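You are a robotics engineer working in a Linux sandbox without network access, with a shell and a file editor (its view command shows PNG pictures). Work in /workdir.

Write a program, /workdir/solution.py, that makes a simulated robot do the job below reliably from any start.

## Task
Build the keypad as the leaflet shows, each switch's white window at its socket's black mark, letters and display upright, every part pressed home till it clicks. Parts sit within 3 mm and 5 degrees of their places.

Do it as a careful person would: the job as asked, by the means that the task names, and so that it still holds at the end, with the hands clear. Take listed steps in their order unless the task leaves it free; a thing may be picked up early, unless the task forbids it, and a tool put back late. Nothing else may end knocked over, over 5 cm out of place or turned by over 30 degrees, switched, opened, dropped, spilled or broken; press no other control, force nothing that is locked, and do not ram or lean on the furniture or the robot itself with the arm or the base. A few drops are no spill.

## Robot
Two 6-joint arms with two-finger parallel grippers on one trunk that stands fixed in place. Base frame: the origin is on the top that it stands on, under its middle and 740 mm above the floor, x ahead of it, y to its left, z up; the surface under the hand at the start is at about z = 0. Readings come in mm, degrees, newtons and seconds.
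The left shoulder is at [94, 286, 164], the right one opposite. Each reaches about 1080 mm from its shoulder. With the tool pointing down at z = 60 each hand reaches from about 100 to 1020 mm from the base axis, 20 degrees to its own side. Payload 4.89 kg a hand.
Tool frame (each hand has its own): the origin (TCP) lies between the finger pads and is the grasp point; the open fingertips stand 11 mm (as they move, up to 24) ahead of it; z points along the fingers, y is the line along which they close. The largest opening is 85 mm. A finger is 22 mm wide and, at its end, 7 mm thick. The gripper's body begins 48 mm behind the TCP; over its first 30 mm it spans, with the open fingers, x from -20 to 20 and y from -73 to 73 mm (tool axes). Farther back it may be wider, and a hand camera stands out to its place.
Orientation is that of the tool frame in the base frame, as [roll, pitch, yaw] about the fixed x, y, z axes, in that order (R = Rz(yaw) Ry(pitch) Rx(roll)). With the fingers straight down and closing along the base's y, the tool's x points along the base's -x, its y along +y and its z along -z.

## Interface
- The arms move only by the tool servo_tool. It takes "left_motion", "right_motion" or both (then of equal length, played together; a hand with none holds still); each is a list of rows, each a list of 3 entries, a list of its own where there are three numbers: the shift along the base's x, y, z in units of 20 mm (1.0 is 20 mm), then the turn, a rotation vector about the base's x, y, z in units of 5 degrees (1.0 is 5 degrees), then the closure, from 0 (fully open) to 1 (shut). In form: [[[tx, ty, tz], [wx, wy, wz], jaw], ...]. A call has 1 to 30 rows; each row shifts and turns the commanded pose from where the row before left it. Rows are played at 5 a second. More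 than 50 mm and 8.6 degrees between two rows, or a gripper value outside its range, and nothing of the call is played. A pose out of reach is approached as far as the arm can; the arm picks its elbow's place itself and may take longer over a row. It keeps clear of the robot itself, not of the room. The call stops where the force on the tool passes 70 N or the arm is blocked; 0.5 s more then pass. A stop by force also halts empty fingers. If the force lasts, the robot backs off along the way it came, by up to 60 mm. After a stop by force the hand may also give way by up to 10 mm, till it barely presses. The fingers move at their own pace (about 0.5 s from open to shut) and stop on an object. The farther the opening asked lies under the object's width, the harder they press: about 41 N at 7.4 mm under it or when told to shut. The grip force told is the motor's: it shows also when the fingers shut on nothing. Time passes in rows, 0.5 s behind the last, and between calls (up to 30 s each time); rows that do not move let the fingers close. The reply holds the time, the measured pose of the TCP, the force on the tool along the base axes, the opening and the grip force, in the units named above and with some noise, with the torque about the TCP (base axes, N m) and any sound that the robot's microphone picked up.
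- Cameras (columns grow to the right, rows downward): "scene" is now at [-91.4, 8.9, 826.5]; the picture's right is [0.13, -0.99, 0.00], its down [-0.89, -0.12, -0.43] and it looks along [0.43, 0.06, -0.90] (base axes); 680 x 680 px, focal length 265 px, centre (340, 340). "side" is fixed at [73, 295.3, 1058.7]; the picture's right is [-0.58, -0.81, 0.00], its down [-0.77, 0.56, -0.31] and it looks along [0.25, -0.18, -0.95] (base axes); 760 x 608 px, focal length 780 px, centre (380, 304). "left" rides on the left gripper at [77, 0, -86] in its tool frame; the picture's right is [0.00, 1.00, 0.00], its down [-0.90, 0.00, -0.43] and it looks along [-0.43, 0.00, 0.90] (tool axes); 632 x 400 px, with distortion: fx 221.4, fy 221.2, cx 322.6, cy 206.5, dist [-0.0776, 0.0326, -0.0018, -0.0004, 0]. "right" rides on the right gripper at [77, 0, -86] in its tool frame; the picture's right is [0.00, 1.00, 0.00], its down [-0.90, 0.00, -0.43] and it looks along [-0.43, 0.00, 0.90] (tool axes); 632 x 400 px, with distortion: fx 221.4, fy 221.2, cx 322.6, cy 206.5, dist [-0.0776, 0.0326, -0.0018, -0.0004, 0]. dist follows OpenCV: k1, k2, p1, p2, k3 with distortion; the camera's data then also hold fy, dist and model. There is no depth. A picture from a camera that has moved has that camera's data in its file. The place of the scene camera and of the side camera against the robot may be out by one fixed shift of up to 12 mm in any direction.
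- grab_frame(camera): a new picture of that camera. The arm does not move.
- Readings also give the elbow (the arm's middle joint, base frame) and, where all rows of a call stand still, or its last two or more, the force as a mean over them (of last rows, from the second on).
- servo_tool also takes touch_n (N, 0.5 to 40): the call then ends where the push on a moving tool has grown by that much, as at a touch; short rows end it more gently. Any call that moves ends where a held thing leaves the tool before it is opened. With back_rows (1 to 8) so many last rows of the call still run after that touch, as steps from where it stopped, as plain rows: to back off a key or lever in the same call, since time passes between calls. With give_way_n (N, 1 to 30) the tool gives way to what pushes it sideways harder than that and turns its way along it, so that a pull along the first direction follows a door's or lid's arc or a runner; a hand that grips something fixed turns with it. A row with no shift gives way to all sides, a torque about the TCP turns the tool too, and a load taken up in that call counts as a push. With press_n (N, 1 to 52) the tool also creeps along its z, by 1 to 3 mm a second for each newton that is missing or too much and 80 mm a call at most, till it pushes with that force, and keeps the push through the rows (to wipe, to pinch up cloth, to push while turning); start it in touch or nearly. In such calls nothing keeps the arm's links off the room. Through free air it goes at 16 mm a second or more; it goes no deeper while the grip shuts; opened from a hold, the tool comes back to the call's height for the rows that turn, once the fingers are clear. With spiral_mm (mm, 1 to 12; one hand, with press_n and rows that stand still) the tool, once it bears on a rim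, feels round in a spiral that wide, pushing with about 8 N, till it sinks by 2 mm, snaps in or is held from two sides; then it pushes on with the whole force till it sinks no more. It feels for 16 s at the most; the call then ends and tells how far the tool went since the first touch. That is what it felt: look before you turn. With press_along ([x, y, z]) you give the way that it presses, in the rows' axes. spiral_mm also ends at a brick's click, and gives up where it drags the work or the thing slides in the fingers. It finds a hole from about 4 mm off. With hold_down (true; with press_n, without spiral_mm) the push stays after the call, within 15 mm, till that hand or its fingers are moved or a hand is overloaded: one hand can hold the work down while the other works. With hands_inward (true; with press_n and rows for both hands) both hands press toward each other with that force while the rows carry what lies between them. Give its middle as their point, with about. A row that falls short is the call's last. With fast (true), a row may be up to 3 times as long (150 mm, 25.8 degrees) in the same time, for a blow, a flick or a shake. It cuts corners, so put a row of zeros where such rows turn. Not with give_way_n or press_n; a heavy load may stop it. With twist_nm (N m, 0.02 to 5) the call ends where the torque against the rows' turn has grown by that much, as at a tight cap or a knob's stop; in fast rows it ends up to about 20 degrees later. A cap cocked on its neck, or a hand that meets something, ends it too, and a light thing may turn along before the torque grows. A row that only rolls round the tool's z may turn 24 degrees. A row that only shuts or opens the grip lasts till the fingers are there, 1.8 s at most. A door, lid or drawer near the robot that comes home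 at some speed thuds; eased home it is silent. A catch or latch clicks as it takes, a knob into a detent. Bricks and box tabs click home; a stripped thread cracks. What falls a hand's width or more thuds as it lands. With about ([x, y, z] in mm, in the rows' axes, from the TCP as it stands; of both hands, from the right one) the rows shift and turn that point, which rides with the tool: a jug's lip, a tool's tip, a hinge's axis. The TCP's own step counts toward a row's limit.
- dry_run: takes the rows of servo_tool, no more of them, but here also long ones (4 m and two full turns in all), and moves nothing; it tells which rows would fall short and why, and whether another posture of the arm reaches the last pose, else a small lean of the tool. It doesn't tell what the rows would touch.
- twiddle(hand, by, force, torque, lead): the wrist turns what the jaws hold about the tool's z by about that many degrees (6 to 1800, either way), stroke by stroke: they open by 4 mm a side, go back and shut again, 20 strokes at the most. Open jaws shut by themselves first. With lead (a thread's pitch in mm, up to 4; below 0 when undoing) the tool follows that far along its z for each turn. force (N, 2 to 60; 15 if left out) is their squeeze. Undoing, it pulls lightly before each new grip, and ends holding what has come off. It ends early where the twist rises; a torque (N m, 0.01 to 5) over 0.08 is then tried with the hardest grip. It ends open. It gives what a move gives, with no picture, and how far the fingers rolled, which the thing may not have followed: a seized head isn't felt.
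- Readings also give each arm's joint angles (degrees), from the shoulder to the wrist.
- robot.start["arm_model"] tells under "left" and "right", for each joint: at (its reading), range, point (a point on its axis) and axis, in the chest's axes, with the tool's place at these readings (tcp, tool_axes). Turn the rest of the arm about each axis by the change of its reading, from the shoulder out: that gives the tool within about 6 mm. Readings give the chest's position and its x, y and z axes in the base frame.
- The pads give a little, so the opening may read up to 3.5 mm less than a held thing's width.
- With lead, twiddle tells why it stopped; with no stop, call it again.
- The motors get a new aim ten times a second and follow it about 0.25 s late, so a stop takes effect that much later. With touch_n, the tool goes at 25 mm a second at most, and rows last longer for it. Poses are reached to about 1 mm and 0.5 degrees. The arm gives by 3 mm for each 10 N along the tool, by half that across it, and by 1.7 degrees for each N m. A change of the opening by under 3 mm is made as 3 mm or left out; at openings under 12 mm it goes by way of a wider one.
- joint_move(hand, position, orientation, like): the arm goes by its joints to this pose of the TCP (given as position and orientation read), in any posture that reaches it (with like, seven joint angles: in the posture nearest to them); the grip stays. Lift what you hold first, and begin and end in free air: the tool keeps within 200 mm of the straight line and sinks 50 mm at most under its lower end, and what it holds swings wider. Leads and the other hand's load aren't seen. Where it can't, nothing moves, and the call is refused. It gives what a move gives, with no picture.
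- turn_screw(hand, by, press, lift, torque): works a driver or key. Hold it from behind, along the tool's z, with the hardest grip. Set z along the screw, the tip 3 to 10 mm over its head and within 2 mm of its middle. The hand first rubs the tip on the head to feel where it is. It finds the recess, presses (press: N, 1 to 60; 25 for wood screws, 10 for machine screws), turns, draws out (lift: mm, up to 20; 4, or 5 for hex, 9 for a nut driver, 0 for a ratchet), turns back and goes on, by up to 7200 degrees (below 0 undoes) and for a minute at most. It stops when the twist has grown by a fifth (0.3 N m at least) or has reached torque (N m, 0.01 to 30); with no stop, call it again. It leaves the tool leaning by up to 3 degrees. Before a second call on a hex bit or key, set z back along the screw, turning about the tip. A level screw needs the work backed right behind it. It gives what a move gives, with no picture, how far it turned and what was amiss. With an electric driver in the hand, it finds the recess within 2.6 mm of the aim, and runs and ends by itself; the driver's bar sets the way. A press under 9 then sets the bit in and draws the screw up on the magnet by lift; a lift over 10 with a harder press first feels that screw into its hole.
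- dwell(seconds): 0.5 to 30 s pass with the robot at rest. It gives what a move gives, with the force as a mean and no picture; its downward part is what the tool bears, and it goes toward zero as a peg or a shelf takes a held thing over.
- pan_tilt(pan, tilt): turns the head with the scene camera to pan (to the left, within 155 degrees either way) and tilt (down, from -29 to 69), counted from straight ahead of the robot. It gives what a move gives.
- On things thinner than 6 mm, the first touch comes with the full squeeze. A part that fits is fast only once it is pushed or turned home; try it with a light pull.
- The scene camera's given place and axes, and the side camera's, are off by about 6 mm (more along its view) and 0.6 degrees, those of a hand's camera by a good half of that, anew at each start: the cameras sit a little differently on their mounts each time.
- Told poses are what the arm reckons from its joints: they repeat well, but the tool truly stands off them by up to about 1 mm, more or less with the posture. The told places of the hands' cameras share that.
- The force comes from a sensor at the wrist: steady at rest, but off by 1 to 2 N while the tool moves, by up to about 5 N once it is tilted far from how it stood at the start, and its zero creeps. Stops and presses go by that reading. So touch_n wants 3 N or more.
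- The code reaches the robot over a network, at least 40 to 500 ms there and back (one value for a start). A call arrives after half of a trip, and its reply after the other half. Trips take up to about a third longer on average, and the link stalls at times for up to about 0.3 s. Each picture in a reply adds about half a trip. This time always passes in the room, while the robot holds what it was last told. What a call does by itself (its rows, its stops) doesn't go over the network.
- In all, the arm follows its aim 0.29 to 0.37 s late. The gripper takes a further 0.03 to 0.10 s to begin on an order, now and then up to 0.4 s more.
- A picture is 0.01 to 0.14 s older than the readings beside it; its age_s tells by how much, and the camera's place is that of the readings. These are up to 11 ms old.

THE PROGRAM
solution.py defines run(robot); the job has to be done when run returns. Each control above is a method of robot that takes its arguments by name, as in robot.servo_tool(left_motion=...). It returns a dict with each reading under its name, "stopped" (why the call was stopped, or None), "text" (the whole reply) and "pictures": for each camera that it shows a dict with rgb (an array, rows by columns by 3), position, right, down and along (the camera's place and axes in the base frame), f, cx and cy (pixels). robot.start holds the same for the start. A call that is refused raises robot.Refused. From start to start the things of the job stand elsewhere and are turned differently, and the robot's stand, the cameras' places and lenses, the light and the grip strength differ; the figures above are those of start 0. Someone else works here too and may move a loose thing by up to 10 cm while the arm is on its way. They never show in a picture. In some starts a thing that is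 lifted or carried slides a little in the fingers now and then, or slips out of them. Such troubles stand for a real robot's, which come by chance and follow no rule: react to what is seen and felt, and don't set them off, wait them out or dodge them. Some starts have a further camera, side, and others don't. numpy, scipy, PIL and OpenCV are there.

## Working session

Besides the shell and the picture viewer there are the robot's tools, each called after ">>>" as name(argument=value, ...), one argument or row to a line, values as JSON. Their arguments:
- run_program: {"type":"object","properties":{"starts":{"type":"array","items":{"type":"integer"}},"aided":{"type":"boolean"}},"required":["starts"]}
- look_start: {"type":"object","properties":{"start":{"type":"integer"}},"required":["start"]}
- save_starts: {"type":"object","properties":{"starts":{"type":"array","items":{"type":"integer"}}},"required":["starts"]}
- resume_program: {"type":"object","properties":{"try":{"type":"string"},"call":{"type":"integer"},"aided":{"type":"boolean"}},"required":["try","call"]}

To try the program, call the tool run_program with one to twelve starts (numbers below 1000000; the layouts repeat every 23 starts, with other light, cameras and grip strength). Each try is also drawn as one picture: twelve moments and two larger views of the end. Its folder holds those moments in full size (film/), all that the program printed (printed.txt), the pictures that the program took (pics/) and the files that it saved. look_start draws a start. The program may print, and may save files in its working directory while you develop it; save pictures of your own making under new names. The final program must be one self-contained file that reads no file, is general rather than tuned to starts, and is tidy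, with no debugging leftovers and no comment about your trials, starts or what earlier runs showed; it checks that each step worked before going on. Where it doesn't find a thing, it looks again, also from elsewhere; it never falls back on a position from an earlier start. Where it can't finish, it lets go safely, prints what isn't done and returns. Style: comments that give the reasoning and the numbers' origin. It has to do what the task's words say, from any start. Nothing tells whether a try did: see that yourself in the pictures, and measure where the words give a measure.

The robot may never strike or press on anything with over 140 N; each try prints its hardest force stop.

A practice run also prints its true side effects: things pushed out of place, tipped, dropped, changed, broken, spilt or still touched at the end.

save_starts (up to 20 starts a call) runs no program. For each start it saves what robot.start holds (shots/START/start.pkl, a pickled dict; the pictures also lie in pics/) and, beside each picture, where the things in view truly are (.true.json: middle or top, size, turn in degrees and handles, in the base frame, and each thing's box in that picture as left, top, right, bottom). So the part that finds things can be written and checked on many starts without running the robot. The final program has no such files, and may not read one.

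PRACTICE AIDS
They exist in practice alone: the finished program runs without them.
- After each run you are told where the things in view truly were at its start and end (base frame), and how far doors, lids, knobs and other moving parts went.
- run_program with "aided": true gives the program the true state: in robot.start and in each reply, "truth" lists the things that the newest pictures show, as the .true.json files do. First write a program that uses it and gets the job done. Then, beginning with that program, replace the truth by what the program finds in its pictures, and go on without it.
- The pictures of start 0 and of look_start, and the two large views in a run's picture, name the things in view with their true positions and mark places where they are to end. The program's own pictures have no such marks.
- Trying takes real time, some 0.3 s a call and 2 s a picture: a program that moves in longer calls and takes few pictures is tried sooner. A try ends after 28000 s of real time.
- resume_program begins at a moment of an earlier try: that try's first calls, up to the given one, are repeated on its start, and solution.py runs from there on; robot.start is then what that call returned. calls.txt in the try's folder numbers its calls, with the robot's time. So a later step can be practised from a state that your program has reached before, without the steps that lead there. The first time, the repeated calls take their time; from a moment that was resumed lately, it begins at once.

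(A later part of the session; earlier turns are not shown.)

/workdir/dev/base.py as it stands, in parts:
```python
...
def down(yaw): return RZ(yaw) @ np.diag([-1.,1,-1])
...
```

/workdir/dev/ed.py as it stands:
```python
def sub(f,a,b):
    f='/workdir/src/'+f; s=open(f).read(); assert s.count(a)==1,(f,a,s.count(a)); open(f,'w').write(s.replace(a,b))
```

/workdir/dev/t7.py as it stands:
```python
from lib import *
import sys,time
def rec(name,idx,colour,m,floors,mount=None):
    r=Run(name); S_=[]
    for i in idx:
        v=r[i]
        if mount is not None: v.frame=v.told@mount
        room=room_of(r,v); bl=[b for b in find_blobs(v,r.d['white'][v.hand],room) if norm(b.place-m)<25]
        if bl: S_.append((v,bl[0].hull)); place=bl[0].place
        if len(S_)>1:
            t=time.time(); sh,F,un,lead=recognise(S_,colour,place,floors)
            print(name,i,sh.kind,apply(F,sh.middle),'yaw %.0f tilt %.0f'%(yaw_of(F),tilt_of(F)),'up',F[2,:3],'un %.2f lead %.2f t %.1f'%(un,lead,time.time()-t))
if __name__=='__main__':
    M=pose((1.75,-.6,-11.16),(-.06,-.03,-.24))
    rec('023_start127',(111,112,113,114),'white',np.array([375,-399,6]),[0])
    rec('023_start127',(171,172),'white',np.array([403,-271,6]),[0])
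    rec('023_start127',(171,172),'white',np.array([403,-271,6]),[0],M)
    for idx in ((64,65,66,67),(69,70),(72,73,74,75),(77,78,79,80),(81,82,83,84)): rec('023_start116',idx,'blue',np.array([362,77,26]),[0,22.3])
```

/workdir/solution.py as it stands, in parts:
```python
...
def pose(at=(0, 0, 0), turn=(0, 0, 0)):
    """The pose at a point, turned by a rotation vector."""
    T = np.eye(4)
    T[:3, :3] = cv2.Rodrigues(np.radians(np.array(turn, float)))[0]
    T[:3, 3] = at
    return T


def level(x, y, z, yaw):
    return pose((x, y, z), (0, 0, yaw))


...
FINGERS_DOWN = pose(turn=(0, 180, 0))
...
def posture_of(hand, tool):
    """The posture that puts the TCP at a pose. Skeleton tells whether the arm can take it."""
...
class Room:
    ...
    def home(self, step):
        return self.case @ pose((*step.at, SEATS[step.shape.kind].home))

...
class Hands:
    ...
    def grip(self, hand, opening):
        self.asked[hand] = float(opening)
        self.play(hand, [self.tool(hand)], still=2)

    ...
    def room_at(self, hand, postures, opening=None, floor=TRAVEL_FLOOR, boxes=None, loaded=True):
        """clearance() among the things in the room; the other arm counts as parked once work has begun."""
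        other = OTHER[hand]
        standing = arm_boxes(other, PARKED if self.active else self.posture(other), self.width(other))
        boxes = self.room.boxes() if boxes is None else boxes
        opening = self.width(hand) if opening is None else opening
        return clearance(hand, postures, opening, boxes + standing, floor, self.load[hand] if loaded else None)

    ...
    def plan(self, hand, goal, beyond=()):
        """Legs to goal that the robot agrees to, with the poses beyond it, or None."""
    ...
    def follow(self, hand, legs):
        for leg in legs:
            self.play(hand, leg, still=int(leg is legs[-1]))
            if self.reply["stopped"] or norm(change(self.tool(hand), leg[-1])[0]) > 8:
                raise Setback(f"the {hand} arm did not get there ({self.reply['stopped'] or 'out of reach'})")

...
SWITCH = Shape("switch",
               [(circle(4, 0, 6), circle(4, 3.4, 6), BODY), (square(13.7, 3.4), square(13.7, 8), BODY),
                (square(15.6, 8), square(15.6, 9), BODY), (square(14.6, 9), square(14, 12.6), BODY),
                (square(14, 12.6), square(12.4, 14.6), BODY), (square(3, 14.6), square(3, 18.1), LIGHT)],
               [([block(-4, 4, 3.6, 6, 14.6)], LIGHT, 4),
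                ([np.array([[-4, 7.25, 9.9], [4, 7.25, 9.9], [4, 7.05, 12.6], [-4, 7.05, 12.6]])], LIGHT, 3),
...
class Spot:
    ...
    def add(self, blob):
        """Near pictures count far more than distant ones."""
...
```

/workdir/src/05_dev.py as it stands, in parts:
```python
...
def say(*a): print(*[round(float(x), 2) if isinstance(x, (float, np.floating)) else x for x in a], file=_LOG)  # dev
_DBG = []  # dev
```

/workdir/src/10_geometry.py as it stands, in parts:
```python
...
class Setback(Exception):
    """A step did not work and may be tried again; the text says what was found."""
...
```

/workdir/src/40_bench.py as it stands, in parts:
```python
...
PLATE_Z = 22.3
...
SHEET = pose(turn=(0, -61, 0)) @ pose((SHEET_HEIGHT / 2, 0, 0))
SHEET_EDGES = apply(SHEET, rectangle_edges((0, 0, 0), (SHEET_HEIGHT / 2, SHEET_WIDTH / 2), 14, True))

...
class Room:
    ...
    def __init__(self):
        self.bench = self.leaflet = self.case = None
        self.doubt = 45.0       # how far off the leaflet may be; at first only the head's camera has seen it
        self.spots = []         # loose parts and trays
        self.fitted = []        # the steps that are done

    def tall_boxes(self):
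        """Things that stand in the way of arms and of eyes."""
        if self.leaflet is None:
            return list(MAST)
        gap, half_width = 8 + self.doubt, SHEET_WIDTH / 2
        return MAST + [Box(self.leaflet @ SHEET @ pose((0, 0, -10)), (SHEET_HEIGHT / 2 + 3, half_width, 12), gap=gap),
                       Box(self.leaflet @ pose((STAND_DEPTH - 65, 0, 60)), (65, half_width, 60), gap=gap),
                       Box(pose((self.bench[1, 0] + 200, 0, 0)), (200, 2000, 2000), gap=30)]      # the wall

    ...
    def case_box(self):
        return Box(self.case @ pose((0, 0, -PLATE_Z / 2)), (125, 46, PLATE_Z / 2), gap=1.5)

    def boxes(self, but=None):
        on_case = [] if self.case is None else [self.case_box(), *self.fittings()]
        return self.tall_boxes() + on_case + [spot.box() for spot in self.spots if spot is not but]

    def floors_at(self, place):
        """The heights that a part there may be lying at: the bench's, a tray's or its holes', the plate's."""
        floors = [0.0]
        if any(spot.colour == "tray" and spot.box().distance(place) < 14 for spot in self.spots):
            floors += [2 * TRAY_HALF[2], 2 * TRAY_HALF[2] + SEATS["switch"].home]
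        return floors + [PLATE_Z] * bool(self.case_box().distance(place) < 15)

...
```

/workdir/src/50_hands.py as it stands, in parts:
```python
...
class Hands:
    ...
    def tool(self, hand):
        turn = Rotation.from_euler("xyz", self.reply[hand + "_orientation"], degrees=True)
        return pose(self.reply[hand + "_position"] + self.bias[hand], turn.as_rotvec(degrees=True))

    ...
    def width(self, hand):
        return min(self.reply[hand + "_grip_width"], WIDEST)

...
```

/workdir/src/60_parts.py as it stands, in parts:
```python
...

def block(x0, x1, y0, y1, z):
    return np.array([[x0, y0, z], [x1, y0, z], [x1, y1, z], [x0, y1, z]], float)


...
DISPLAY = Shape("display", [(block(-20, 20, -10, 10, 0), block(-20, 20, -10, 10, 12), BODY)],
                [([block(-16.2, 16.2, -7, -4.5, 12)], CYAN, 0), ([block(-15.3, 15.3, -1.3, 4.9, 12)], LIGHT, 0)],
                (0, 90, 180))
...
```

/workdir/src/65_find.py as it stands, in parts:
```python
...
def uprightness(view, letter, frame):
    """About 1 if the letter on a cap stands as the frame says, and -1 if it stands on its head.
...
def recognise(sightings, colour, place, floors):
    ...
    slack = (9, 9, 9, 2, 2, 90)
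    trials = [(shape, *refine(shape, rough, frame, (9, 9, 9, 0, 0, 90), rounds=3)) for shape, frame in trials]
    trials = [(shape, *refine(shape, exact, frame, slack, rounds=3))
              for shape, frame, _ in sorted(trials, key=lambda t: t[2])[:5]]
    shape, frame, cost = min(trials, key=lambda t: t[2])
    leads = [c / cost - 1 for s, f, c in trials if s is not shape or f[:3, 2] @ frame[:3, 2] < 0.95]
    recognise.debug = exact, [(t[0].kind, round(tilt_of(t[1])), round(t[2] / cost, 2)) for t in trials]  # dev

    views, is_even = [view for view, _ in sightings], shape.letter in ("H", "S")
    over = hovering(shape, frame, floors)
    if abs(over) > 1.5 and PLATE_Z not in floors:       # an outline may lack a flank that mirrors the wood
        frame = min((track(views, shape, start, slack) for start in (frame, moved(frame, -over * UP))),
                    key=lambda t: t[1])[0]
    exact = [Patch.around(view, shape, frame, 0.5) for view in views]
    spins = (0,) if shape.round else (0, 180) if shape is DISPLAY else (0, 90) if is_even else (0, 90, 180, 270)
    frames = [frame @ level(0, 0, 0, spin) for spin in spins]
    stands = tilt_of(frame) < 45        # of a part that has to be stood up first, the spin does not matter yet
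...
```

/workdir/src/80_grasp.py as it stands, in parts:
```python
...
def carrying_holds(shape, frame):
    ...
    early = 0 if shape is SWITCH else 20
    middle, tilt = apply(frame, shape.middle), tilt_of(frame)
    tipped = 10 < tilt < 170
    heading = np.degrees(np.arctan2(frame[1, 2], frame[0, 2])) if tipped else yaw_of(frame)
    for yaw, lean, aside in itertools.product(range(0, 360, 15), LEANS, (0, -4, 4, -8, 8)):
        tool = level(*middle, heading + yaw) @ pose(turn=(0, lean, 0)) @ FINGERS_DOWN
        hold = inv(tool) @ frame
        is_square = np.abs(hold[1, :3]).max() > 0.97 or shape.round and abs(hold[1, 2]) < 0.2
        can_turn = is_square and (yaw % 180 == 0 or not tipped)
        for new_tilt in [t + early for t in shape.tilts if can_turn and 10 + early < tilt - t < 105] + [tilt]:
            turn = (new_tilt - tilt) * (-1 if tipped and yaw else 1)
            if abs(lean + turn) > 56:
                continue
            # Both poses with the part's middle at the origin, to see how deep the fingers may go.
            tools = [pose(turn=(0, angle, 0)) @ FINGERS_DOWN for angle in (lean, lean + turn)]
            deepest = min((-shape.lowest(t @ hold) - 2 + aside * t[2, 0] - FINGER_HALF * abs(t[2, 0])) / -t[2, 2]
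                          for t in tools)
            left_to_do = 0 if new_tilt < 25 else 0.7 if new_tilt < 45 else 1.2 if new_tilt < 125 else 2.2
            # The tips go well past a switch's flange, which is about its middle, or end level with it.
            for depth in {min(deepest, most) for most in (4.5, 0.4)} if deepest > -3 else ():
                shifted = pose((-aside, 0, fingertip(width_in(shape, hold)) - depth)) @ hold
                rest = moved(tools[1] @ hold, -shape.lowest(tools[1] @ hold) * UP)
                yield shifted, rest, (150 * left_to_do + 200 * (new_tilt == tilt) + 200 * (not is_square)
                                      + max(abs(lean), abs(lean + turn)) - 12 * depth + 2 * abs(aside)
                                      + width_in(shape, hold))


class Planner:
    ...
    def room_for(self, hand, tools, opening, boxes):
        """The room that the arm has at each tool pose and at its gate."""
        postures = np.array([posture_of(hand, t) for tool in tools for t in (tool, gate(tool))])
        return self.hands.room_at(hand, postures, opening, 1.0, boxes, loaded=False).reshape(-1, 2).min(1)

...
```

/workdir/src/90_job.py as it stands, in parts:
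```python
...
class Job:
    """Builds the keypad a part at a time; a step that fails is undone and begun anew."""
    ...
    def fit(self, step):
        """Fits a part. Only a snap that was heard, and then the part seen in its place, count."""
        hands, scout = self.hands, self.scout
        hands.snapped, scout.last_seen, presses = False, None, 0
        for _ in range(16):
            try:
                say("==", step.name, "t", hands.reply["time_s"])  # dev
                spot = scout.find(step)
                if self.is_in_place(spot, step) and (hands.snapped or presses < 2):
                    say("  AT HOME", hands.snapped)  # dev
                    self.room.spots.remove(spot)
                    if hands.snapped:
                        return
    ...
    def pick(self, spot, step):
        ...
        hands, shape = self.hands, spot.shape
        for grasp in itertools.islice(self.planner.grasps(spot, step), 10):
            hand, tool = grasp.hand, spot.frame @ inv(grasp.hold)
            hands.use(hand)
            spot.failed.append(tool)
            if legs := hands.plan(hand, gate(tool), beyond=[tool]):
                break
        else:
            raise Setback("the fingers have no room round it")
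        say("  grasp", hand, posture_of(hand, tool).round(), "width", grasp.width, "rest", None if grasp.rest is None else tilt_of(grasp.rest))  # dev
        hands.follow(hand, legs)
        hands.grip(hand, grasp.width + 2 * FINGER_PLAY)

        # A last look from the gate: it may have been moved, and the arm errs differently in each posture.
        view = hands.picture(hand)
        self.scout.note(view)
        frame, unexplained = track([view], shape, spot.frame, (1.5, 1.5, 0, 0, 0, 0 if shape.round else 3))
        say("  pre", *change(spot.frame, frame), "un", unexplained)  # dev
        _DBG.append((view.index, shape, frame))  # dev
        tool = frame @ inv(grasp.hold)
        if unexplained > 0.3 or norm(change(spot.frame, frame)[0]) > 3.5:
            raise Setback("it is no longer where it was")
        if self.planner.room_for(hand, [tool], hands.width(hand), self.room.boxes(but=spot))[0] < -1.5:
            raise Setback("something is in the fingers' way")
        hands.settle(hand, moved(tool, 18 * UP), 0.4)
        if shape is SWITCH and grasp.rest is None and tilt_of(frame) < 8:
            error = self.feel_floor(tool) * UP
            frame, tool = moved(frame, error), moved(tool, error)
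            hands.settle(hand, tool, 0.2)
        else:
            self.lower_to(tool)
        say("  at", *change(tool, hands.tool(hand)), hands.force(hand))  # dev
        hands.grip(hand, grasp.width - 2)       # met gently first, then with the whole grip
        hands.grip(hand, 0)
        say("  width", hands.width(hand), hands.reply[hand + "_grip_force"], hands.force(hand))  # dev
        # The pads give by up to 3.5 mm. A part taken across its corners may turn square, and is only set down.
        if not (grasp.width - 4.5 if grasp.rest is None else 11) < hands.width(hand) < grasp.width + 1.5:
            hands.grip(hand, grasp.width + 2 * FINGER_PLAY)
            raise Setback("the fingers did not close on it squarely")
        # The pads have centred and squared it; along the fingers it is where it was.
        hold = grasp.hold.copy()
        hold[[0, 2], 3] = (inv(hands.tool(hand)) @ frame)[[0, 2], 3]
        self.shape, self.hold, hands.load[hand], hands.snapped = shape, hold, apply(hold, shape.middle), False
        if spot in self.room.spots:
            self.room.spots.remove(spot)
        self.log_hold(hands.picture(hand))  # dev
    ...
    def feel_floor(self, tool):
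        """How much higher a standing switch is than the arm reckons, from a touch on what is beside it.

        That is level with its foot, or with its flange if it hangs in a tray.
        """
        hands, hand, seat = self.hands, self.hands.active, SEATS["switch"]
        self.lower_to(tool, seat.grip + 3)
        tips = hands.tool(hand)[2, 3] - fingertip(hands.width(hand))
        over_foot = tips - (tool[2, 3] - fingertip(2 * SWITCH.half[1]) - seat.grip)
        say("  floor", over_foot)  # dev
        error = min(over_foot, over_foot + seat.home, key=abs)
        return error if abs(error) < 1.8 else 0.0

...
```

```bash
cd /workdir/dev; python - <<'E'
from ed import sub
sub('80_grasp.py','''        can_turn = is_square and (yaw % 180 == 0 or not tipped)
''','''        # A display on its back has to go over its long edge; off the short one it would fall back.
        can_turn = is_square and (yaw % 180 == 0 if tipped else shape is not DISPLAY or yaw % 180 == 90)
''')
sub('80_grasp.py','- 12 * depth + 2 * abs(aside)','- 12 * depth + 0.7 * aside ** 2')
sub('40_bench.py','(125, 46, PLATE_Z / 2), gap=1.5)','(125, 46, PLATE_Z / 2), gap=0)')
sub('40_bench.py','''        self.spots = []  ''','''        self.margin = 8.0       # kept from the leaflet besides, unless a part has fallen right by it
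        self.spots = []  ''')
sub('40_bench.py','gap, half_width = 8 + self.doubt,','gap, half_width = self.margin + self.doubt,')
sub('90_job.py','''        hands.snapped, scout.last_seen, presses = False, None, 0
''','''        hands.snapped, scout.last_seen, self.room.margin, presses = False, None, LEAFLET_MARGIN, 0
''')
sub('40_bench.py','''self.margin = 8.0       # kept from the leaflet besides, unless a part has fallen right by it''','''self.margin = LEAFLET_MARGIN''')
sub('40_bench.py','''SHEET_EDGES = apply''','''LEAFLET_MARGIN = 8.0        # kept clear of it, unless a part lies right beside it
SHEET_EDGES = apply''')
sub('90_job.py','''        else:
            raise Setback("the fingers have no room round it")''','''        else:
            self.room.margin = 0.0
            raise Setback("the fingers have no room round it")''')
sub('90_job.py','''        if self.planner.room_for(hand, [tool], hands.width(hand), self.room.boxes(but=spot))[0] < -1.5:
''','''        if shape.letter in EVEN_LETTERS and grasp.rest is None and uprightness(view, shape.letter, frame) < -0.5:
            raise Setback("its letter now seems to stand the other way")
        if self.planner.room_for(hand, [tool], hands.width(hand), self.room.boxes(but=spot))[0] < -1.5:
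''')
sub('90_job.py','''        _DBG.append((view.index, shape, frame))  # dev
''','''        _DBG.append((view.index, shape, frame))  # dev
        if shape.letter in EVEN_LETTERS: say("  upright", uprightness(view, shape.letter, frame))  # dev
''')
sub('65_find.py','shape.letter in ("H", "S")','shape.letter in EVEN_LETTERS')
sub('60_parts.py','''

def block(''','''
EVEN_LETTERS = ("H", "S")       # these look almost the same turned half round


def block(''')
sub('90_job.py','''        # The pads give by up to 3.5 mm. A part taken across its corners may turn square, and is only set down.
        if not (grasp.width - 4.5 if grasp.rest is None else 11) < hands.width(hand) < grasp.width + 1.5:
''','''        # A good grip reads up to 1.4 mm under the part's width, one on its chamfer less. That is let pass
        # the second time, as the pads may give by 3.5 mm. A part that is only set down may have turned.
        narrowest = 11 if grasp.rest is not None else grasp.width - (1.6 if len(spot.failed) < 2 else 4.5)
        if not narrowest < hands.width(hand) < grasp.width + 1.5:
''')
sub('90_job.py','''        That is level with its foot, or with its flange if it hangs in a tray.
        """''','''        That is level with its foot, or with its flange if it hangs in a tray, or nearly so in a socket.
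        """''')
sub('90_job.py','''        error = min(over_foot, over_foot + seat.home, key=abs)
''','''        sunk = -seat.home - seat.rest * (PLATE_Z in self.room.floors_at(tool[:3, 3] * [1, 1, 0]) and tips > 18)
        error = min(over_foot, over_foot - sunk, key=abs)
''')
sub('90_job.py','''(PLATE_Z in self.room.floors_at(tool[:3, 3] * [1, 1, 0]) and tips > 18)''','''(tips > PLATE_Z - 4)''')
E
sed -n '/^LETTERS/,/^def block/p' ../src/60_parts.py | tail -6; python t8.py | cut -c1-130; cat exp_grip.py | head -40
```

```text
         "87,118 68,122 48,118 41,105 44,96 52,90 75,84 104,76 118,68 126,56"}

EVEN_LETTERS = ("H", "S")       # these look almost the same turned half round


def block(x0, x1, y0, y1, z):
leaflet 4 ['r lean 14 w22.0 aside 8 depth -0.6 ->180', 'r lean 14 w22.0 aside -8 depth -0.6 ->180'] 3.5s
leaflet -2 ['r lean 14 w18.0 aside 4 depth 0.4 ->120', 'r lean 14 w18.0 aside 4 depth 0.4 ->120'] 4.6s
leaflet -5 ['r lean 27 w18.0 aside 0 depth -1.1 ->120', 'r lean 14 w18.0 aside 4 depth 0.4 ->120'] 4.7s
cap 100 0 ['r lean 39 w18.0 aside -0 depth -0.7 ->20', 'r lean 39 w18.0 aside 0 depth -0.7 ->20'] 5.7s
cap 180 0 ['r lean 27 w18.0 aside -0 depth -1.1 ->120', 'r lean 27 w18.0 aside 0 depth -1.1 ->120'] 4.4s
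display 90 0 ['r lean 39 w20.0 aside -0 depth 4.5 ->20', 'r lean 39 w20.0 aside -0 depth 4.5 ->20'] 7.2s
display 90 90 ['r lean 39 w40.0 aside -0 depth 1.4 ->20', 'r lean 39 w40.0 aside -0 depth 1.4 ->20'] 5.4s
display 180 0 ['r lean 27 w40.0 aside 0 depth -1.1 ->110', 'r lean 39 w40.0 aside -4 depth -0.5 ->110'] 4.7s
display 180 90 ['r lean 27 w40.0 aside 0 depth -1.1 ->110', 'r lean 39 w40.0 aside -4 depth -0.5 ->110'] 4.7s
knob 90 0 ['r lean 50 w21.8 aside 4 depth 4.4 ->20', 'r lean 50 w21.8 aside -4 depth 4.4 ->20'] 6.1s
knob 180 0 ['r lean 39 w21.6 aside -4 depth 2.1 ->110', 'r lean 39 w21.6 aside -4 depth 2.1 ->110'] 13.2s
switch 32 0 ['r lean 32 w15.6 aside -2 depth 0.4 ->None', 'r lean 32 w15.6 aside 2 depth 0.4 ->None'] 0.0s
switch 77 0 ['r lean 39 w15.6 aside 0 depth -1.2 ->0', 'r lean 39 w15.6 aside -0 depth -1.2 ->0'] 4.6s
switch 101 0 ['r lean 14 w15.6 aside -4 depth 1.8 ->32', 'r lean 27 w15.6 aside 0 depth -0.8 ->32'] 5.2s
switch 144 0 ['r lean 27 w15.6 aside 0 depth 1.8 ->101', 'r lean 27 w15.6 aside -0 depth 1.8 ->101'] 4.6s
own place 0 ['r lean 0 w18.0 aside -3 depth 3.1 ->None', 'r lean 0 w18.0 aside 3 depth 3.1 ->None'] 0.0s
own place 90 ['r lean 0 w18.0 aside 4 depth 4.1 ->0', 'r lean 0 w18.0 aside -4 depth 4.1 ->0'] 3.5s
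own place 180 ['r lean 0 w18.0 aside -4 depth 4.1 ->0', 'r lean 0 w18.0 aside 4 depth 4.1 ->0'] 3.9s
diamond ['r lean 0 w18.3 aside -0 depth 0.4 ->88', 'r lean 0 w18.3 aside 0 depth 0.4 ->88'] 5.2s
head ['r lean 14 w15.6 aside -4 depth 0.4 ->144', 'r lean 14 w15.6 aside -4 depth 0.4 ->144'] 4.4s
own place 0 ['r lean 0 w15.6 aside -2 depth 0.4 ->None', 'r lean 0 w15.6 aside 2 depth 0.4 ->None'] 0.0s
own place 90 ['r lean 0 w15.6 aside -4 depth 0.4 ->0', 'r lean 0 w15.6 aside 4 depth 0.4 ->0'] 4.1s
own place 180 ['r lean 0 w15.6 aside -4 depth 0.4 ->0', 'r lean 0 w15.6 aside 4 depth 0.4 ->0'] 4.1s

def _build(self):
    hands, scout = self.hands, self.scout
    scout.clear_the_view(); scout.look_round()
    rng = np.random.default_rng(1); done = 0
    for step in STEPS[:8]:
        scout.last_seen = None
        spot = scout.find(step)
        if tilt_of(spot.frame) > 5 or spot.frame[2, 3] > 2: continue
        grasp = next(self.planner.grasps(spot, step))
        if grasp.rest is not None: continue
        hand, tool = grasp.hand, spot.frame @ inv(grasp.hold)
        hands.use(hand); hands.go(hand, gate(tool)); hands.grip(hand, 24.6)
        view = hands.picture(hand)
        frame, un = track([view], SWITCH, spot.frame, (1.5, 1.5, 0, 0, 0, 3))
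        tool = frame @ inv(grasp.hold)
        hands.settle(hand, moved(tool, 18 * UP), 0.4)
        hands.slide(hand, moved(tool, -4 * UP), step=3)
        hands.slide(hand, moved(tool, -12 * UP), step=1, touch_n=4)
        z0 = hands.tool(hand)[2, 3]
        say("BENCH", hand, "tip z by reading", z0 - fingertip(24.6), hands.force(hand), hands.posture(hand).round())
        hands.shift(hand, -2 * UP); z1 = hands.tool(hand)[2, 3]
        say("BENCH2", z1 - fingertip(24.6), hands.force(hand))
        for h in [5, 6, 7, 7.5, 8, 8.5, 9, 9.5, 10, 10.5, 11, 12][::1 if done % 2 else -1]:
            goal = tool.copy(); goal[2, 3] = z1 - fingertip(24.6) + fingertip(15) + h
            hands.slide(hand, moved(goal, 4 * UP), step=3)
            hands.settle(hand, goal, 0.15)
            f0 = hands.force(hand); zz = hands.tool(hand)[2, 3]
            hands.grip(hand, 13.6); w1 = hands.width(hand); s1 = hands.reply["stopped"]; g1 = hands.reply[hand + "_grip_force"]
            hands.grip(hand, 0); s2 = hands.reply["stopped"]
            say("GRIP h", zz - goal[2, 3] + h, "w", w1, g1, hands.width(hand), "dz", hands.tool(hand)[2, 3] - zz, "f", hands.force(hand) - f0, str(s1)[-110:-70], str(s2)[-110:-70])
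            if hands.width(hand) < 8: break
            zz = hands.tool(hand)[2, 3]
            hands.shift(hand, -8 * UP, step=2)
            say("   PRESS dz", hands.tool(hand)[2, 3] - zz, "f", hands.force(hand) - f0, hands.width(hand), str(hands.reply["stopped"])[:100])
            hands.shift(hand, 0.4 * (hands.force(hand) - f0)[2] * UP)
            hands.grip(hand, 24.6)
        hands.grip(hand, 24.6); hands.shift(hand, 45 * UP, step=8)
        done += 1
        if done == 4: break
```

```bash
cd /workdir/dev; python - <<'E'
from ed import sub
sub('90_job.py','narrowest = 11 if grasp.rest','narrowest = 9 if grasp.rest')
E
cat > exp_drop.py <<'E'

# experiment: drop parts on purpose, to exercise the recovery
_insert, _fit, _dropped = Job.insert, Job.fit, set()
def _drop_insert(self, step):
    hands, hand = self.hands, self.hands.active
    rng = _KEEP.setdefault('rng', np.random.default_rng(int(abs(self.room.case[0, 3]) * 1000)))
    p = {"switch": 0.25, "cap": 0.5, "display": 1, "knob": 0.6}[step.shape.kind]
    if step.name not in _dropped:
        _dropped.add(step.name)
        if rng.uniform() < p:
            here, there = hands.tool(hand)[:3, 3], self.room.home(step)[:3, 3]
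            for _ in range(200):
                s = rng.uniform(0.9, 1.05) if step.shape is SWITCH or rng.uniform() < 0.25 else rng.uniform(0, 0.8)
                at = here + s * (there - here); at[2] = rng.uniform(75, 110)
                lean = rng.uniform(0, 25) if step.shape is SWITCH else rng.uniform(35, 80)
                tool = level(*at, rng.uniform(0, 360)) @ pose(turn=(0, lean, 0)) @ FINGERS_DOWN
                if hands.room_at(hand, [posture_of(hand, tool)], 40)[0] > 8 and (legs := hands.plan(hand, tool)):
                    hands.follow(hand, legs); say("TESTDROP", step.name, at, lean)
                    hands.grip(hand, hands.width(hand) + 14); hands.grip(hand, 0)
                    raise Setback("test drop")
    _insert(self, step)
def _fit_on(self, step):
    try: _fit(self, step)
    except DeadEnd as e: say("GAVEUP", e)
Job.insert, Job.fit = _drop_insert, _fit_on
E
cd ..; cat src/*.py dev/wrap.py dev/exp_drop.py > solution.py; python -m pyflakes solution.py
```

```text
python3.13: No module named pyflakes
```

>>> run_program(
  starts=[139,140,141,142,143,144,145,146],
  aided=true,
)

```text
start 139: the program ran to its end; ended at 4765 s after 2380 calls; force stops 0; side effects: none; picture: runs/024_start139/film.png
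truly, at the start (base frame, mm): keypad case middle [345.0, 14.0, 18.0], turned 93.0 degrees; key switch middle [348.0, 219.0, 9.0], turned 39.0 degrees; key switch middle [178.0, 390.0, 9.0], turned 155.0 degrees; key switch middle [433.0, 413.0, 9.0], turned -160.0 degrees; key switch middle [268.0, 207.0, 9.0], turned -49.0 degrees; key switch middle [199.0, 300.0, 9.0], turned 103.0 degrees; key switch middle [415.0, 219.0, 9.0], turned 149.0 degrees; key switch middle [196.0, 227.0, 9.0], turned 102.0 degrees; key switch middle [366.0, 410.0, 8.0], turned -66.0 degrees; score display middle [440.0, -9.0, 6.0], turned 70.0 degrees; tall keycap middle [309.0, -285.0, 6.0], turned -165.0 degrees; tall keycap middle [287.0, -229.0, 6.0], turned -147.0 degrees; tall keycap middle [359.0, -264.0, 6.0], turned 67.0 degrees; tall keycap middle [258.0, -6.0, 6.0], turned 111.0 degrees; tall keycap middle [466.0, -103.0, 6.0], turned 91.0 degrees; tall keycap middle [400.0, -370.0, 6.0], turned 6.0 degrees
truly, at the end (base frame, mm): keypad case middle [345.0, 13.0, 18.0], turned 93.0 degrees; key switch middle [368.0, -67.0, 23.0], turned 93.0 degrees; key switch middle [367.0, -48.0, 23.0], turned 93.0 degrees; key switch middle [366.0, -29.0, 23.0], turned 93.0 degrees; key switch middle [365.0, -10.0, 23.0], turned 93.0 degrees; key switch middle [363.0, 38.0, 23.0], turned 93.0 degrees; key switch middle [362.0, 57.0, 23.0], turned 92.0 degrees; key switch middle [361.0, 76.0, 23.0], turned 93.0 degrees; key switch middle [360.0, 95.0, 23.0], turned 93.0 degrees; score display middle [341.0, 69.0, 28.0], turned 95.0 degrees; tall keycap middle [368.0, -67.0, 34.0], turned 93.0 degrees; tall keycap middle [367.0, -48.0, 34.0], turned 92.0 degrees; tall keycap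 middle [366.0, -29.0, 34.0], turned 93.0 degrees; tall keycap middle [365.0, -10.0, 34.0], turned 92.0 degrees; tall keycap middle [363.0, 38.0, 34.0], turned 93.0 degrees; tall keycap middle [362.0, 57.0, 34.0], turned 92.0 degrees
the red switch: a finger met something
the red switch: a finger met something
the red switch: a finger met something
the red switch: a finger met something
the purple switch: test drop
the purple switch: the fingers did not close on it squarely
the orange switch: test drop
the display: test drop
the red cap: it does not go into its place
the orange cap: test drop
the orange cap: the fingers have no room round it
the orange cap: the fingers have no room round it
the orange cap: the fingers have no room round it
the orange cap: the fingers have no room round it
the orange cap: the fingers have no room round it
the orange cap: the fingers have no room round it
the orange cap: the fingers have no room round it
the orange cap: the fingers have no room round it
the orange cap: the fingers have no room round it
the orange cap: the fingers have no room round it
the orange cap: the fingers have no room round it
the orange cap: the fingers have no room round it
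the orange cap: the fingers have no room round it
the orange cap: the fingers have no room round it
the orange cap: the fingers have no room round it
the purple cap: test drop
the left knob: test drop
the right knob: the fingers have no room round it
the right knob: the fingers have no room round it
the right knob: the fingers have no room round it
the right knob: the fingers have no room round it
the right knob: the fingers have no room round it
the right knob: the fingers have no room round it
the right knob: the fingers have no room round it
the right knob: the fingers have no room round it
the right knob: the fingers have no room round it
the right knob: the fingers have no room round it
the right knob: the fingers have no room round it
the right knob: the fingers have no room round it
the right knob: the fingers have no room round it
the right knob: the fingers have no room round it
the right knob: the fingers have no room round it
the right knob: the fingers have no room round it
The keypad is built; every part clicked home.

start 140: the program ran to its end; ended at 2977 s after 1820 calls; force stops 0; side effects: none; picture: runs/024_start140/film.png
truly, at the start (base frame, mm): keypad case middle [338.0, 50.0, 18.0], turned -90.0 degrees; key switch middle [461.0, 183.0, 9.0], turned -66.0 degrees; key switch middle [306.0, 346.0, 15.0], turned -97.0 degrees; key switch middle [390.0, 420.0, 8.0], turned 139.0 degrees; key switch middle [206.0, 82.0, 9.0], turned 131.0 degrees; key switch middle [163.0, 355.0, 9.0], turned -137.0 degrees; key switch middle [472.0, 229.0, 9.0], turned -126.0 degrees; key switch middle [166.0, 255.0, 9.0], turned 179.0 degrees; key switch middle [377.0, 203.0, 9.0], turned -135.0 degrees; score display middle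 [455.0, -256.0, 6.0], turned 133.0 degrees; tall keycap middle [471.0, -55.0, 6.0], turned 16.0 degrees; tall keycap middle [437.0, -177.0, 6.0], turned -47.0 degrees; tall keycap middle [474.0, 4.0, 6.0], turned 4.0 degrees; tall keycap middle [399.0, -299.0, 6.0], turned 147.0 degrees; tall keycap middle [209.0, -409.0, 6.0], turned -68.0 degrees; tall keycap middle [345.0, -385.0, 6.0], turned 146.0 degrees
truly, at the end (base frame, mm): keypad case middle [338.0, 50.0, 18.0], turned -90.0 degrees; key switch middle [319.0, 131.0, 23.0], turned -90.0 degrees; key switch middle [319.0, 112.0, 23.0], turned -90.0 degrees; key switch middle [319.0, 93.0, 23.0], turned -90.0 degrees; key switch middle [319.0, 74.0, 23.0], turned -90.0 degrees; key switch middle [319.0, 26.0, 23.0], turned -90.0 degrees; key switch middle [319.0, 7.0, 23.0], turned -90.0 degrees; key switch middle [319.0, -12.0, 23.0], turned -90.0 degrees; key switch middle [319.0, -31.0, 23.0], turned -89.0 degrees; score display middle [362.0, 50.0, 28.0], turned -90.0 degrees; tall keycap middle [319.0, 131.0, 34.0], turned -90.0 degrees; tall keycap middle [319.0, 112.0, 34.0], turned -90.0 degrees; tall keycap middle [319.0, 93.0, 34.0], turned -90.0 degrees; tall keycap middle [319.0, 74.0, 34.0], turned -90.0 degrees; tall keycap middle [319.0, 26.0, 34.0], turned -90.0 degrees; tall keycap middle [319.0, 7.0, 34.0], turned -90.0 degrees
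the red switch: test drop
the yellow switch: test drop
the display: test drop
the pink cap: test drop
the yellow cap: test drop
the orange cap: test drop
the purple cap: test drop
the left knob: test drop
The keypad is built; every part clicked home.

start 141: the program ran to its end; ended at 3341 s after 1808 calls; force stops 0; side effects: none; picture: runs/024_start141/film.png
truly, at the start (base frame, mm): keypad case middle [213.0, 3.0, 18.0], turned 179.0 degrees; key switch middle [295.0, 117.0, 9.0], turned 62.0 degrees; key switch middle [196.0, 197.0, 9.0], turned -153.0 degrees; key switch middle [331.0, 330.0, 15.0], turned -89.0 degrees; key switch middle [193.0, 247.0, 9.0], turned 118.0 degrees; key switch middle [171.0, 387.0, 9.0], turned -156.0 degrees; key switch middle [378.0, 170.0, 9.0], turned -59.0 degrees; key switch middle [179.0, 117.0, 9.0], turned -110.0 degrees; key switch middle [332.0, 295.0, 15.0], turned -89.0 degrees; score display middle [353.0, -256.0, 6.0], turned -158.0 degrees; tall keycap middle [386.0, -138.0, 6.0], turned -118.0 degrees; tall keycap middle [283.0, -288.0, 6.0], turned -35.0 degrees; tall keycap middle [248.0, -391.0, 6.0], turned 160.0 degrees; tall keycap middle [324.0, -435.0, 6.0], turned -25.0 degrees; tall keycap middle [251.0, -96.0, 6.0], turned 27.0 degrees; tall keycap middle [125.0, -74.0, 6.0], turned 3.0 degrees
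truly, at the end (base frame, mm): keypad case middle [214.0, 3.0, 18.0], turned 179.0 degrees; key switch middle [295.0, 20.0, 23.0], turned 179.0 degrees; key switch middle [276.0, 20.0, 23.0], turned 179.0 degrees; key switch middle [257.0, 21.0, 23.0], turned 179.0 degrees; key switch middle [238.0, 21.0, 23.0], turned 179.0 degrees; key switch middle [190.0, 22.0, 23.0], turned 179.0 degrees; key switch middle [171.0, 23.0, 23.0], turned 179.0 degrees; key switch middle [152.0, 23.0, 23.0], turned 179.0 degrees; key switch middle [133.0, 23.0, 23.0], turned 179.0 degrees; score display middle [213.0, -21.0, 28.0], turned 179.0 degrees; tall keycap middle [295.0, 20.0, 34.0], turned 179.0 degrees; tall keycap middle [276.0, 20.0, 34.0], turned 179.0 degrees; tall keycap middle [257.0, 21.0, 34.0], turned 178.0 degrees; tall keycap middle [238.0, 21.0, 34.0], turned 179.0 degrees; tall keycap middle [190.0, 22.0, 34.0], turned 179.0 degrees; tall keycap middle [171.0, 23.0, 34.0], turned 179.0 degrees
the yellow switch: test drop
the purple switch: test drop
the pink switch: it does not go into its place
the display: test drop
the blue cap: test drop
the white cap: test drop
the yellow cap: test drop
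the orange cap: the right arm did not get there (stopped in row 14 (right hand): the held thing left the tool; the commanded pose is now the measured one)
the right knob: test drop
The keypad is built; every part clicked home.

start 142: the program ran to its end; ended at 2806 s after 1712 calls; force stops 0; side effects: none; picture: runs/024_start142/film.png
truly, at the start (base frame, mm): keypad case middle [284.0, 169.0, 18.0], turned 10.0 degrees; key switch middle [377.0, 333.0, 9.0], turned -167.0 degrees; key switch middle [248.0, 388.0, 15.0], turned -90.0 degrees; key switch middle [289.0, 478.0, 9.0], turned 142.0 degrees; key switch middle [396.0, 264.0, 9.0], turned -6.0 degrees; key switch middle [201.0, 328.0, 9.0], turned 63.0 degrees; key switch middle [393.0, 369.0, 9.0], turned -142.0 degrees; key switch middle [184.0, 365.0, 9.0], turned -173.0 degrees; key switch middle [409.0, 431.0, 9.0], turned 48.0 degrees; score display middle [236.0, -216.0, 6.0], turned -6.0 degrees; tall keycap middle [390.0, -267.0, 6.0], turned 21.0 degrees; tall keycap middle [213.0, 12.0, 6.0], turned 175.0 degrees; tall keycap middle [79.0, 28.0, 6.0], turned 132.0 degrees; tall keycap middle [265.0, 34.0, 6.0], turned -68.0 degrees; tall keycap middle [427.0, -102.0, 6.0], turned 63.0 degrees; tall keycap middle [242.0, -58.0, 6.0], turned 79.0 degrees
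truly, at the end (base frame, mm): keypad case middle [284.0, 169.0, 18.0], turned 10.0 degrees; key switch middle [207.0, 137.0, 23.0], turned 10.0 degrees; key switch middle [226.0, 140.0, 23.0], turned 9.0 degrees; key switch middle [245.0, 143.0, 23.0], turned 9.0 degrees; key switch middle [263.0, 146.0, 23.0], turned 9.0 degrees; key switch middle [311.0, 154.0, 23.0], turned 10.0 degrees; key switch middle [329.0, 157.0, 23.0], turned 10.0 degrees; key switch middle [348.0, 161.0, 23.0], turned 10.0 degrees; key switch middle [367.0, 164.0, 23.0], turned 9.0 degrees; score display middle [280.0, 193.0, 28.0], turned 10.0 degrees; tall keycap middle [207.0, 137.0, 34.0], turned 9.0 degrees; tall keycap middle [226.0, 140.0, 34.0], turned 9.0 degrees; tall keycap middle [245.0, 143.0, 34.0], turned 9.0 degrees; tall keycap middle [263.0, 146.0, 34.0], turned 9.0 degrees; tall keycap middle [311.0, 154.0, 34.0], turned 9.0 degrees; tall keycap middle [329.0, 157.0, 34.0], turned 10.0 degrees
the orange switch: test drop
the display: test drop
the blue cap: test drop
the white cap: test drop
the pink cap: it is no longer where it was
the pink cap: test drop
the yellow cap: test drop
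the orange cap: test drop
The keypad is built; every part clicked home.

start 143: the program ran to its end; ended at 4500 s after 2324 calls; force stops 0; side effects: kp cap2 on the floor; picture: runs/024_start143/film.png
truly, at the start (base frame, mm): keypad case middle [219.0, 14.0, 18.0], turned 23.0 degrees; key switch middle [402.0, 270.0, 15.0], turned -62.0 degrees; key switch middle [101.0, 167.0, 9.0], turned -14.0 degrees; key switch middle [368.0, 408.0, 9.0], turned 80.0 degrees; key switch middle [179.0, 136.0, 9.0], turned -144.0 degrees; key switch middle [204.0, 248.0, 9.0], turned -90.0 degrees; key switch middle [443.0, 167.0, 9.0], turned 54.0 degrees; key switch middle [359.0, 168.0, 9.0], turned -53.0 degrees; key switch middle [386.0, 301.0, 15.0], turned -62.0 degrees; score display middle [369.0, -140.0, 6.0], turned 63.0 degrees; tall keycap middle [564.0, -266.0, 6.0], turned -147.0 degrees; tall keycap middle [404.0, -70.0, 6.0], turned 113.0 degrees; tall keycap middle [446.0, 14.0, 6.0], turned -164.0 degrees; tall keycap middle [314.0, -182.0, 6.0], turned 70.0 degrees; tall keycap middle [364.0, -440.0, 6.0], turned 149.0 degrees; tall keycap middle [321.0, -106.0, 6.0], turned -142.0 degrees
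truly, at the end (base frame, mm): keypad case middle [219.0, 14.0, 18.0], turned 23.0 degrees; key switch middle [152.0, -35.0, 23.0], turned 23.0 degrees; key switch middle [170.0, -27.0, 23.0], turned 23.0 degrees; key switch middle [187.0, -20.0, 23.0], turned 23.0 degrees; key switch middle [205.0, -13.0, 23.0], turned 23.0 degrees; key switch middle [249.0, 6.0, 23.0], turned 23.0 degrees; key switch middle [266.0, 14.0, 23.0], turned 23.0 degrees; key switch middle [284.0, 21.0, 23.0], turned 23.0 degrees; key switch middle [301.0, 29.0, 23.0], turned 23.0 degrees; score display middle [180.0, 36.0, 30.0], turned -73.0 degrees; tall keycap middle [152.0, -35.0, 34.0], turned 23.0 degrees; tall keycap middle [170.0, -27.0, 34.0], turned 23.0 degrees; tall keycap middle [-340.0, -63.0, -734.0], turned -28.0 degrees; tall keycap middle [314.0, -182.0, 6.0], turned 70.0 degrees; tall keycap middle [364.0, -440.0, 6.0], turned 149.0 degrees; tall keycap middle [266.0, 14.0, 34.0], turned 23.0 degrees
play: the right arm has no clear way
the blue cap: test drop
the pink cap: the left arm did not get there (stopped in row 12 (left hand): the held thing left the tool; the commanded pose is now the measured one)
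the pink cap: the left arm has no clear way
the pink cap: the left arm has no clear way
the pink cap: the left arm has no clear way
the pink cap: the left arm has no clear way
the pink cap: the left arm has no clear way
the pink cap: the left arm has no clear way
the pink cap: the left arm has no clear way
the pink cap: the left arm has no clear way
the pink cap: the left arm has no clear way
the pink cap: the left arm has no clear way
the pink cap: the left arm has no clear way
the pink cap: the left arm has no clear way
the pink cap: the left arm has no clear way
the pink cap: the left arm has no clear way
the pink cap: the left arm has no clear way
the yellow cap: the left arm has no clear way
the yellow cap: the left arm has no clear way
the yellow cap: the left arm has no clear way
the yellow cap: the left arm has no clear way
the yellow cap: the left arm has no clear way
the yellow cap: the left arm has no clear way
the yellow cap: the left arm has no clear way
the yellow cap: the left arm has no clear way
the yellow cap: the left arm has no clear way
the yellow cap: the left arm has no clear way
the yellow cap: the left arm has no clear way
the yellow cap: the left arm has no clear way
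the yellow cap: the left arm has no clear way
the yellow cap: the left arm has no clear way
the yellow cap: the left arm has no clear way
the yellow cap: the left arm has no clear way
the green cap: the left arm has no clear way
the green cap: the left arm has no clear way
the green cap: the left arm has no clear way
the green cap: the left arm has no clear way
the green cap: the left arm has no clear way
the green cap: the left arm has no clear way
the green cap: the left arm has no clear way
the green cap: the left arm has no clear way
the green cap: the left arm has no clear way
the green cap: the left arm has no clear way
the green cap: the left arm has no clear way
the green cap: the left arm has no clear way
the green cap: the left arm has no clear way
the green cap: the left arm has no clear way
the green cap: the left arm has no clear way
the green cap: the left arm has no clear way
the red cap: test drop
the orange cap: test drop
the purple cap: test drop
the left knob: test drop
the right knob: test drop
The keypad is built; every part clicked home.

start 144: the program ran to its end; ended at 4094 s after 2392 calls; force stops 0; side effects: none; picture: runs/024_start144/film.png
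truly, at the start (base frame, mm): keypad case middle [338.0, 53.0, 18.0], turned -82.0 degrees; key switch middle [422.0, 211.0, 9.0], turned -155.0 degrees; key switch middle [239.0, 325.0, 15.0], turned -101.0 degrees; key switch middle [226.0, 195.0, 9.0], turned -101.0 degrees; key switch middle [454.0, 279.0, 9.0], turned -123.0 degrees; key switch middle [433.0, 114.0, 9.0], turned 14.0 degrees; key switch middle [310.0, 231.0, 9.0], turned 156.0 degrees; key switch middle [463.0, 338.0, 9.0], turned 48.0 degrees; score display middle [466.0, 13.0, 6.0], turned 22.0 degrees; tall keycap middle [476.0, -359.0, 6.0], turned -157.0 degrees; tall keycap middle [375.0, -355.0, 6.0], turned 150.0 degrees; tall keycap middle [221.0, 129.0, 6.0], turned 134.0 degrees; tall keycap middle [410.0, -130.0, 6.0], turned -82.0 degrees; tall keycap middle [394.0, -184.0, 6.0], turned -45.0 degrees; tall keycap middle [168.0, -216.0, 6.0], turned -17.0 degrees; tall keycap middle [170.0, -296.0, 6.0], turned 15.0 degrees
truly, at the end (base frame, mm): keypad case middle [338.0, 53.0, 18.0], turned -82.0 degrees; key switch middle [308.0, 131.0, 23.0], turned -82.0 degrees; key switch middle [311.0, 112.0, 23.0], turned -82.0 degrees; key switch middle [316.0, 74.0, 23.0], turned -82.0 degrees; key switch middle [322.0, 27.0, 23.0], turned -82.0 degrees; key switch middle [325.0, 8.0, 23.0], turned -82.0 degrees; key switch middle [327.0, -11.0, 23.0], turned -82.0 degrees; key switch middle [330.0, -30.0, 23.0], turned -82.0 degrees; score display middle [273.0, 75.0, 18.0], turned -172.0 degrees; tall keycap middle [308.0, 131.0, 34.0], turned -82.0 degrees; tall keycap middle [311.0, 112.0, 34.0], turned -82.0 degrees; tall keycap middle [313.0, 93.0, 34.0], turned -82.0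 degrees; tall keycap middle [316.0, 74.0, 34.0], turned -82.0 degrees; tall keycap middle [322.0, 27.0, 34.0], turned -82.0 degrees; tall keycap middle [325.0, 8.0, 34.0], turned -82.0 degrees; tall keycap middle [327.0, -11.0, 34.0], turned -82.0 degrees
the pink switch: it is no longer where it was
the pink switch: the left arm did not get there (stopped in row 11 (left hand): the held thing left the tool; the commanded pose is now the measured one)
the pink switch: the left arm did not get there (stopped in row 5 (left hand): the held thing left the tool; the commanded pose is now the measured one)
the pink switch: the left arm did not get there (stopped in row 1 (left hand): the held thing left the tool; the commanded pose is now the measured one)
the display: test drop
the blue cap: test drop
the white cap: test drop
the pink cap: test drop
the green cap: test drop
the orange cap: test drop
the purple cap: test drop
the left knob: test drop
the right knob: test drop
The keypad is built; every part clicked home.

start 145: the program ran to its end; ended at 3108 s after 1884 calls; force stops 0; side effects: none; picture: runs/024_start145/film.png
truly, at the start (base frame, mm): keypad case middle [227.0, 90.0, 18.0], turned -11.0 degrees; key switch middle [423.0, 208.0, 9.0], turned 127.0 degrees; key switch middle [164.0, 305.0, 9.0], turned -10.0 degrees; key switch middle [473.0, 422.0, 9.0], turned -162.0 degrees; key switch middle [197.0, 236.0, 9.0], turned 8.0 degrees; key switch middle [108.0, 289.0, 9.0], turned 103.0 degrees; key switch middle [345.0, 190.0, 9.0], turned 84.0 degrees; key switch middle [294.0, 283.0, 15.0], turned -88.0 degrees; key switch middle [462.0, 310.0, 9.0], turned -32.0 degrees; score display middle [586.0, -152.0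, 6.0], turned -52.0 degrees; tall keycap middle [357.0, -93.0, 6.0], turned -33.0 degrees; tall keycap middle [371.0, -240.0, 6.0], turned -135.0 degrees; tall keycap middle [488.0, -200.0, 6.0], turned 60.0 degrees; tall keycap middle [129.0, -107.0, 6.0], turned -36.0 degrees; tall keycap middle [287.0, -129.0, 6.0], turned 108.0 degrees; tall keycap middle [496.0, 138.0, 6.0], turned -174.0 degrees
truly, at the end (base frame, mm): keypad case middle [226.0, 91.0, 18.0], turned -12.0 degrees; key switch middle [143.0, 89.0, 23.0], turned -11.0 degrees; key switch middle [162.0, 85.0, 23.0], turned -12.0 degrees; key switch middle [180.0, 82.0, 23.0], turned -12.0 degrees; key switch middle [199.0, 78.0, 23.0], turned -12.0 degrees; key switch middle [246.0, 68.0, 23.0], turned -12.0 degrees; key switch middle [265.0, 64.0, 23.0], turned -12.0 degrees; key switch middle [283.0, 60.0, 23.0], turned -12.0 degrees; key switch middle [302.0, 56.0, 23.0], turned -12.0 degrees; score display middle [231.0, 115.0, 28.0], turned -12.0 degrees; tall keycap middle [143.0, 89.0, 34.0], turned -11.0 degrees; tall keycap middle [162.0, 85.0, 34.0], turned -12.0 degrees; tall keycap middle [180.0, 82.0, 34.0], turned -12.0 degrees; tall keycap middle [199.0, 78.0, 34.0], turned -12.0 degrees; tall keycap middle [246.0, 68.0, 34.0], turned -12.0 degrees; tall keycap middle [265.0, 64.0, 34.0], turned -12.0 degrees
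the red switch: the left arm did not get there (stopped in row 14 (left hand): the held thing left the tool; the commanded pose is now the measured one)
the green switch: the left arm did not get there (stopped in row 6 (left hand): the held thing left the tool; the commanded pose is now the measured one)
the blue switch: test drop
the display: test drop
the blue cap: test drop
the yellow cap: test drop
the red cap: test drop
the orange cap: test drop
the purple cap: test drop
the right knob: test drop
The keypad is built; every part clicked home.

start 146: the program ran to its end; ended at 3720 s after 2045 calls; force stops 0; side effects: none; picture: runs/024_start146/film.png
truly, at the start (base frame, mm): keypad case middle [327.0, 15.0, 18.0], turned -87.0 degrees; key switch middle [248.0, 171.0, 9.0], turned -109.0 degrees; key switch middle [302.0, 409.0, 9.0], turned -53.0 degrees; key switch middle [386.0, 383.0, 9.0], turned -136.0 degrees; key switch middle [240.0, 214.0, 9.0], turned -67.0 degrees; key switch middle [224.0, 375.0, 9.0], turned 178.0 degrees; key switch middle [199.0, 61.0, 9.0], turned -23.0 degrees; key switch middle [349.0, 270.0, 9.0], turned 174.0 degrees; key switch middle [439.0, 292.0, 15.0], turned -118.0 degrees; score display middle [467.0, -365.0, 6.0], turned 30.0 degrees; tall keycap middle [232.0, -173.0, 6.0], turned -84.0 degrees; tall keycap middle [402.0, -141.0, 6.0], turned 121.0 degrees; tall keycap middle [469.0, 30.0, 6.0], turned 34.0 degrees; tall keycap middle [434.0, -32.0, 6.0], turned -126.0 degrees; tall keycap middle [163.0, -243.0, 6.0], turned -136.0 degrees; tall keycap middle [392.0, -428.0, 6.0], turned -132.0 degrees
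truly, at the end (base frame, mm): keypad case middle [327.0, 16.0, 18.0], turned -87.0 degrees; key switch middle [303.0, 95.0, 23.0], turned -87.0 degrees; key switch middle [304.0, 76.0, 23.0], turned -87.0 degrees; key switch middle [306.0, 57.0, 23.0], turned -87.0 degrees; key switch middle [307.0, 38.0, 23.0], turned -86.0 degrees; key switch middle [309.0, -10.0, 23.0], turned -86.0 degrees; key switch middle [311.0, -29.0, 23.0], turned -86.0 degrees; key switch middle [312.0, -48.0, 23.0], turned -86.0 degrees; key switch middle [313.0, -67.0, 23.0], turned -86.0 degrees; score display middle [359.0, 34.0, 31.0], turned 72.0 degrees; tall keycap middle [303.0, 95.0, 34.0], turned -87.0 degrees; tall keycap middle [304.0, 76.0, 34.0], turned -87.0 degrees; tall keycap middle [306.0, 57.0, 34.0], turned -86.0 degrees; tall keycap middle [307.0, 38.0, 34.0], turned -87.0 degrees; tall keycap middle [309.0, -10.0, 34.0], turned -86.0 degrees; tall keycap middle [311.0, -29.0, 34.0], turned -87.0 degrees
the yellow switch: test drop
the blue switch: test drop
the pink switch: test drop
the pink switch: the fingers did not close on it squarely
the display: test drop
the blue cap: test drop
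the red cap: test drop
the purple cap: test drop
the right knob: test drop
The keypad is built; every part clicked home.
```

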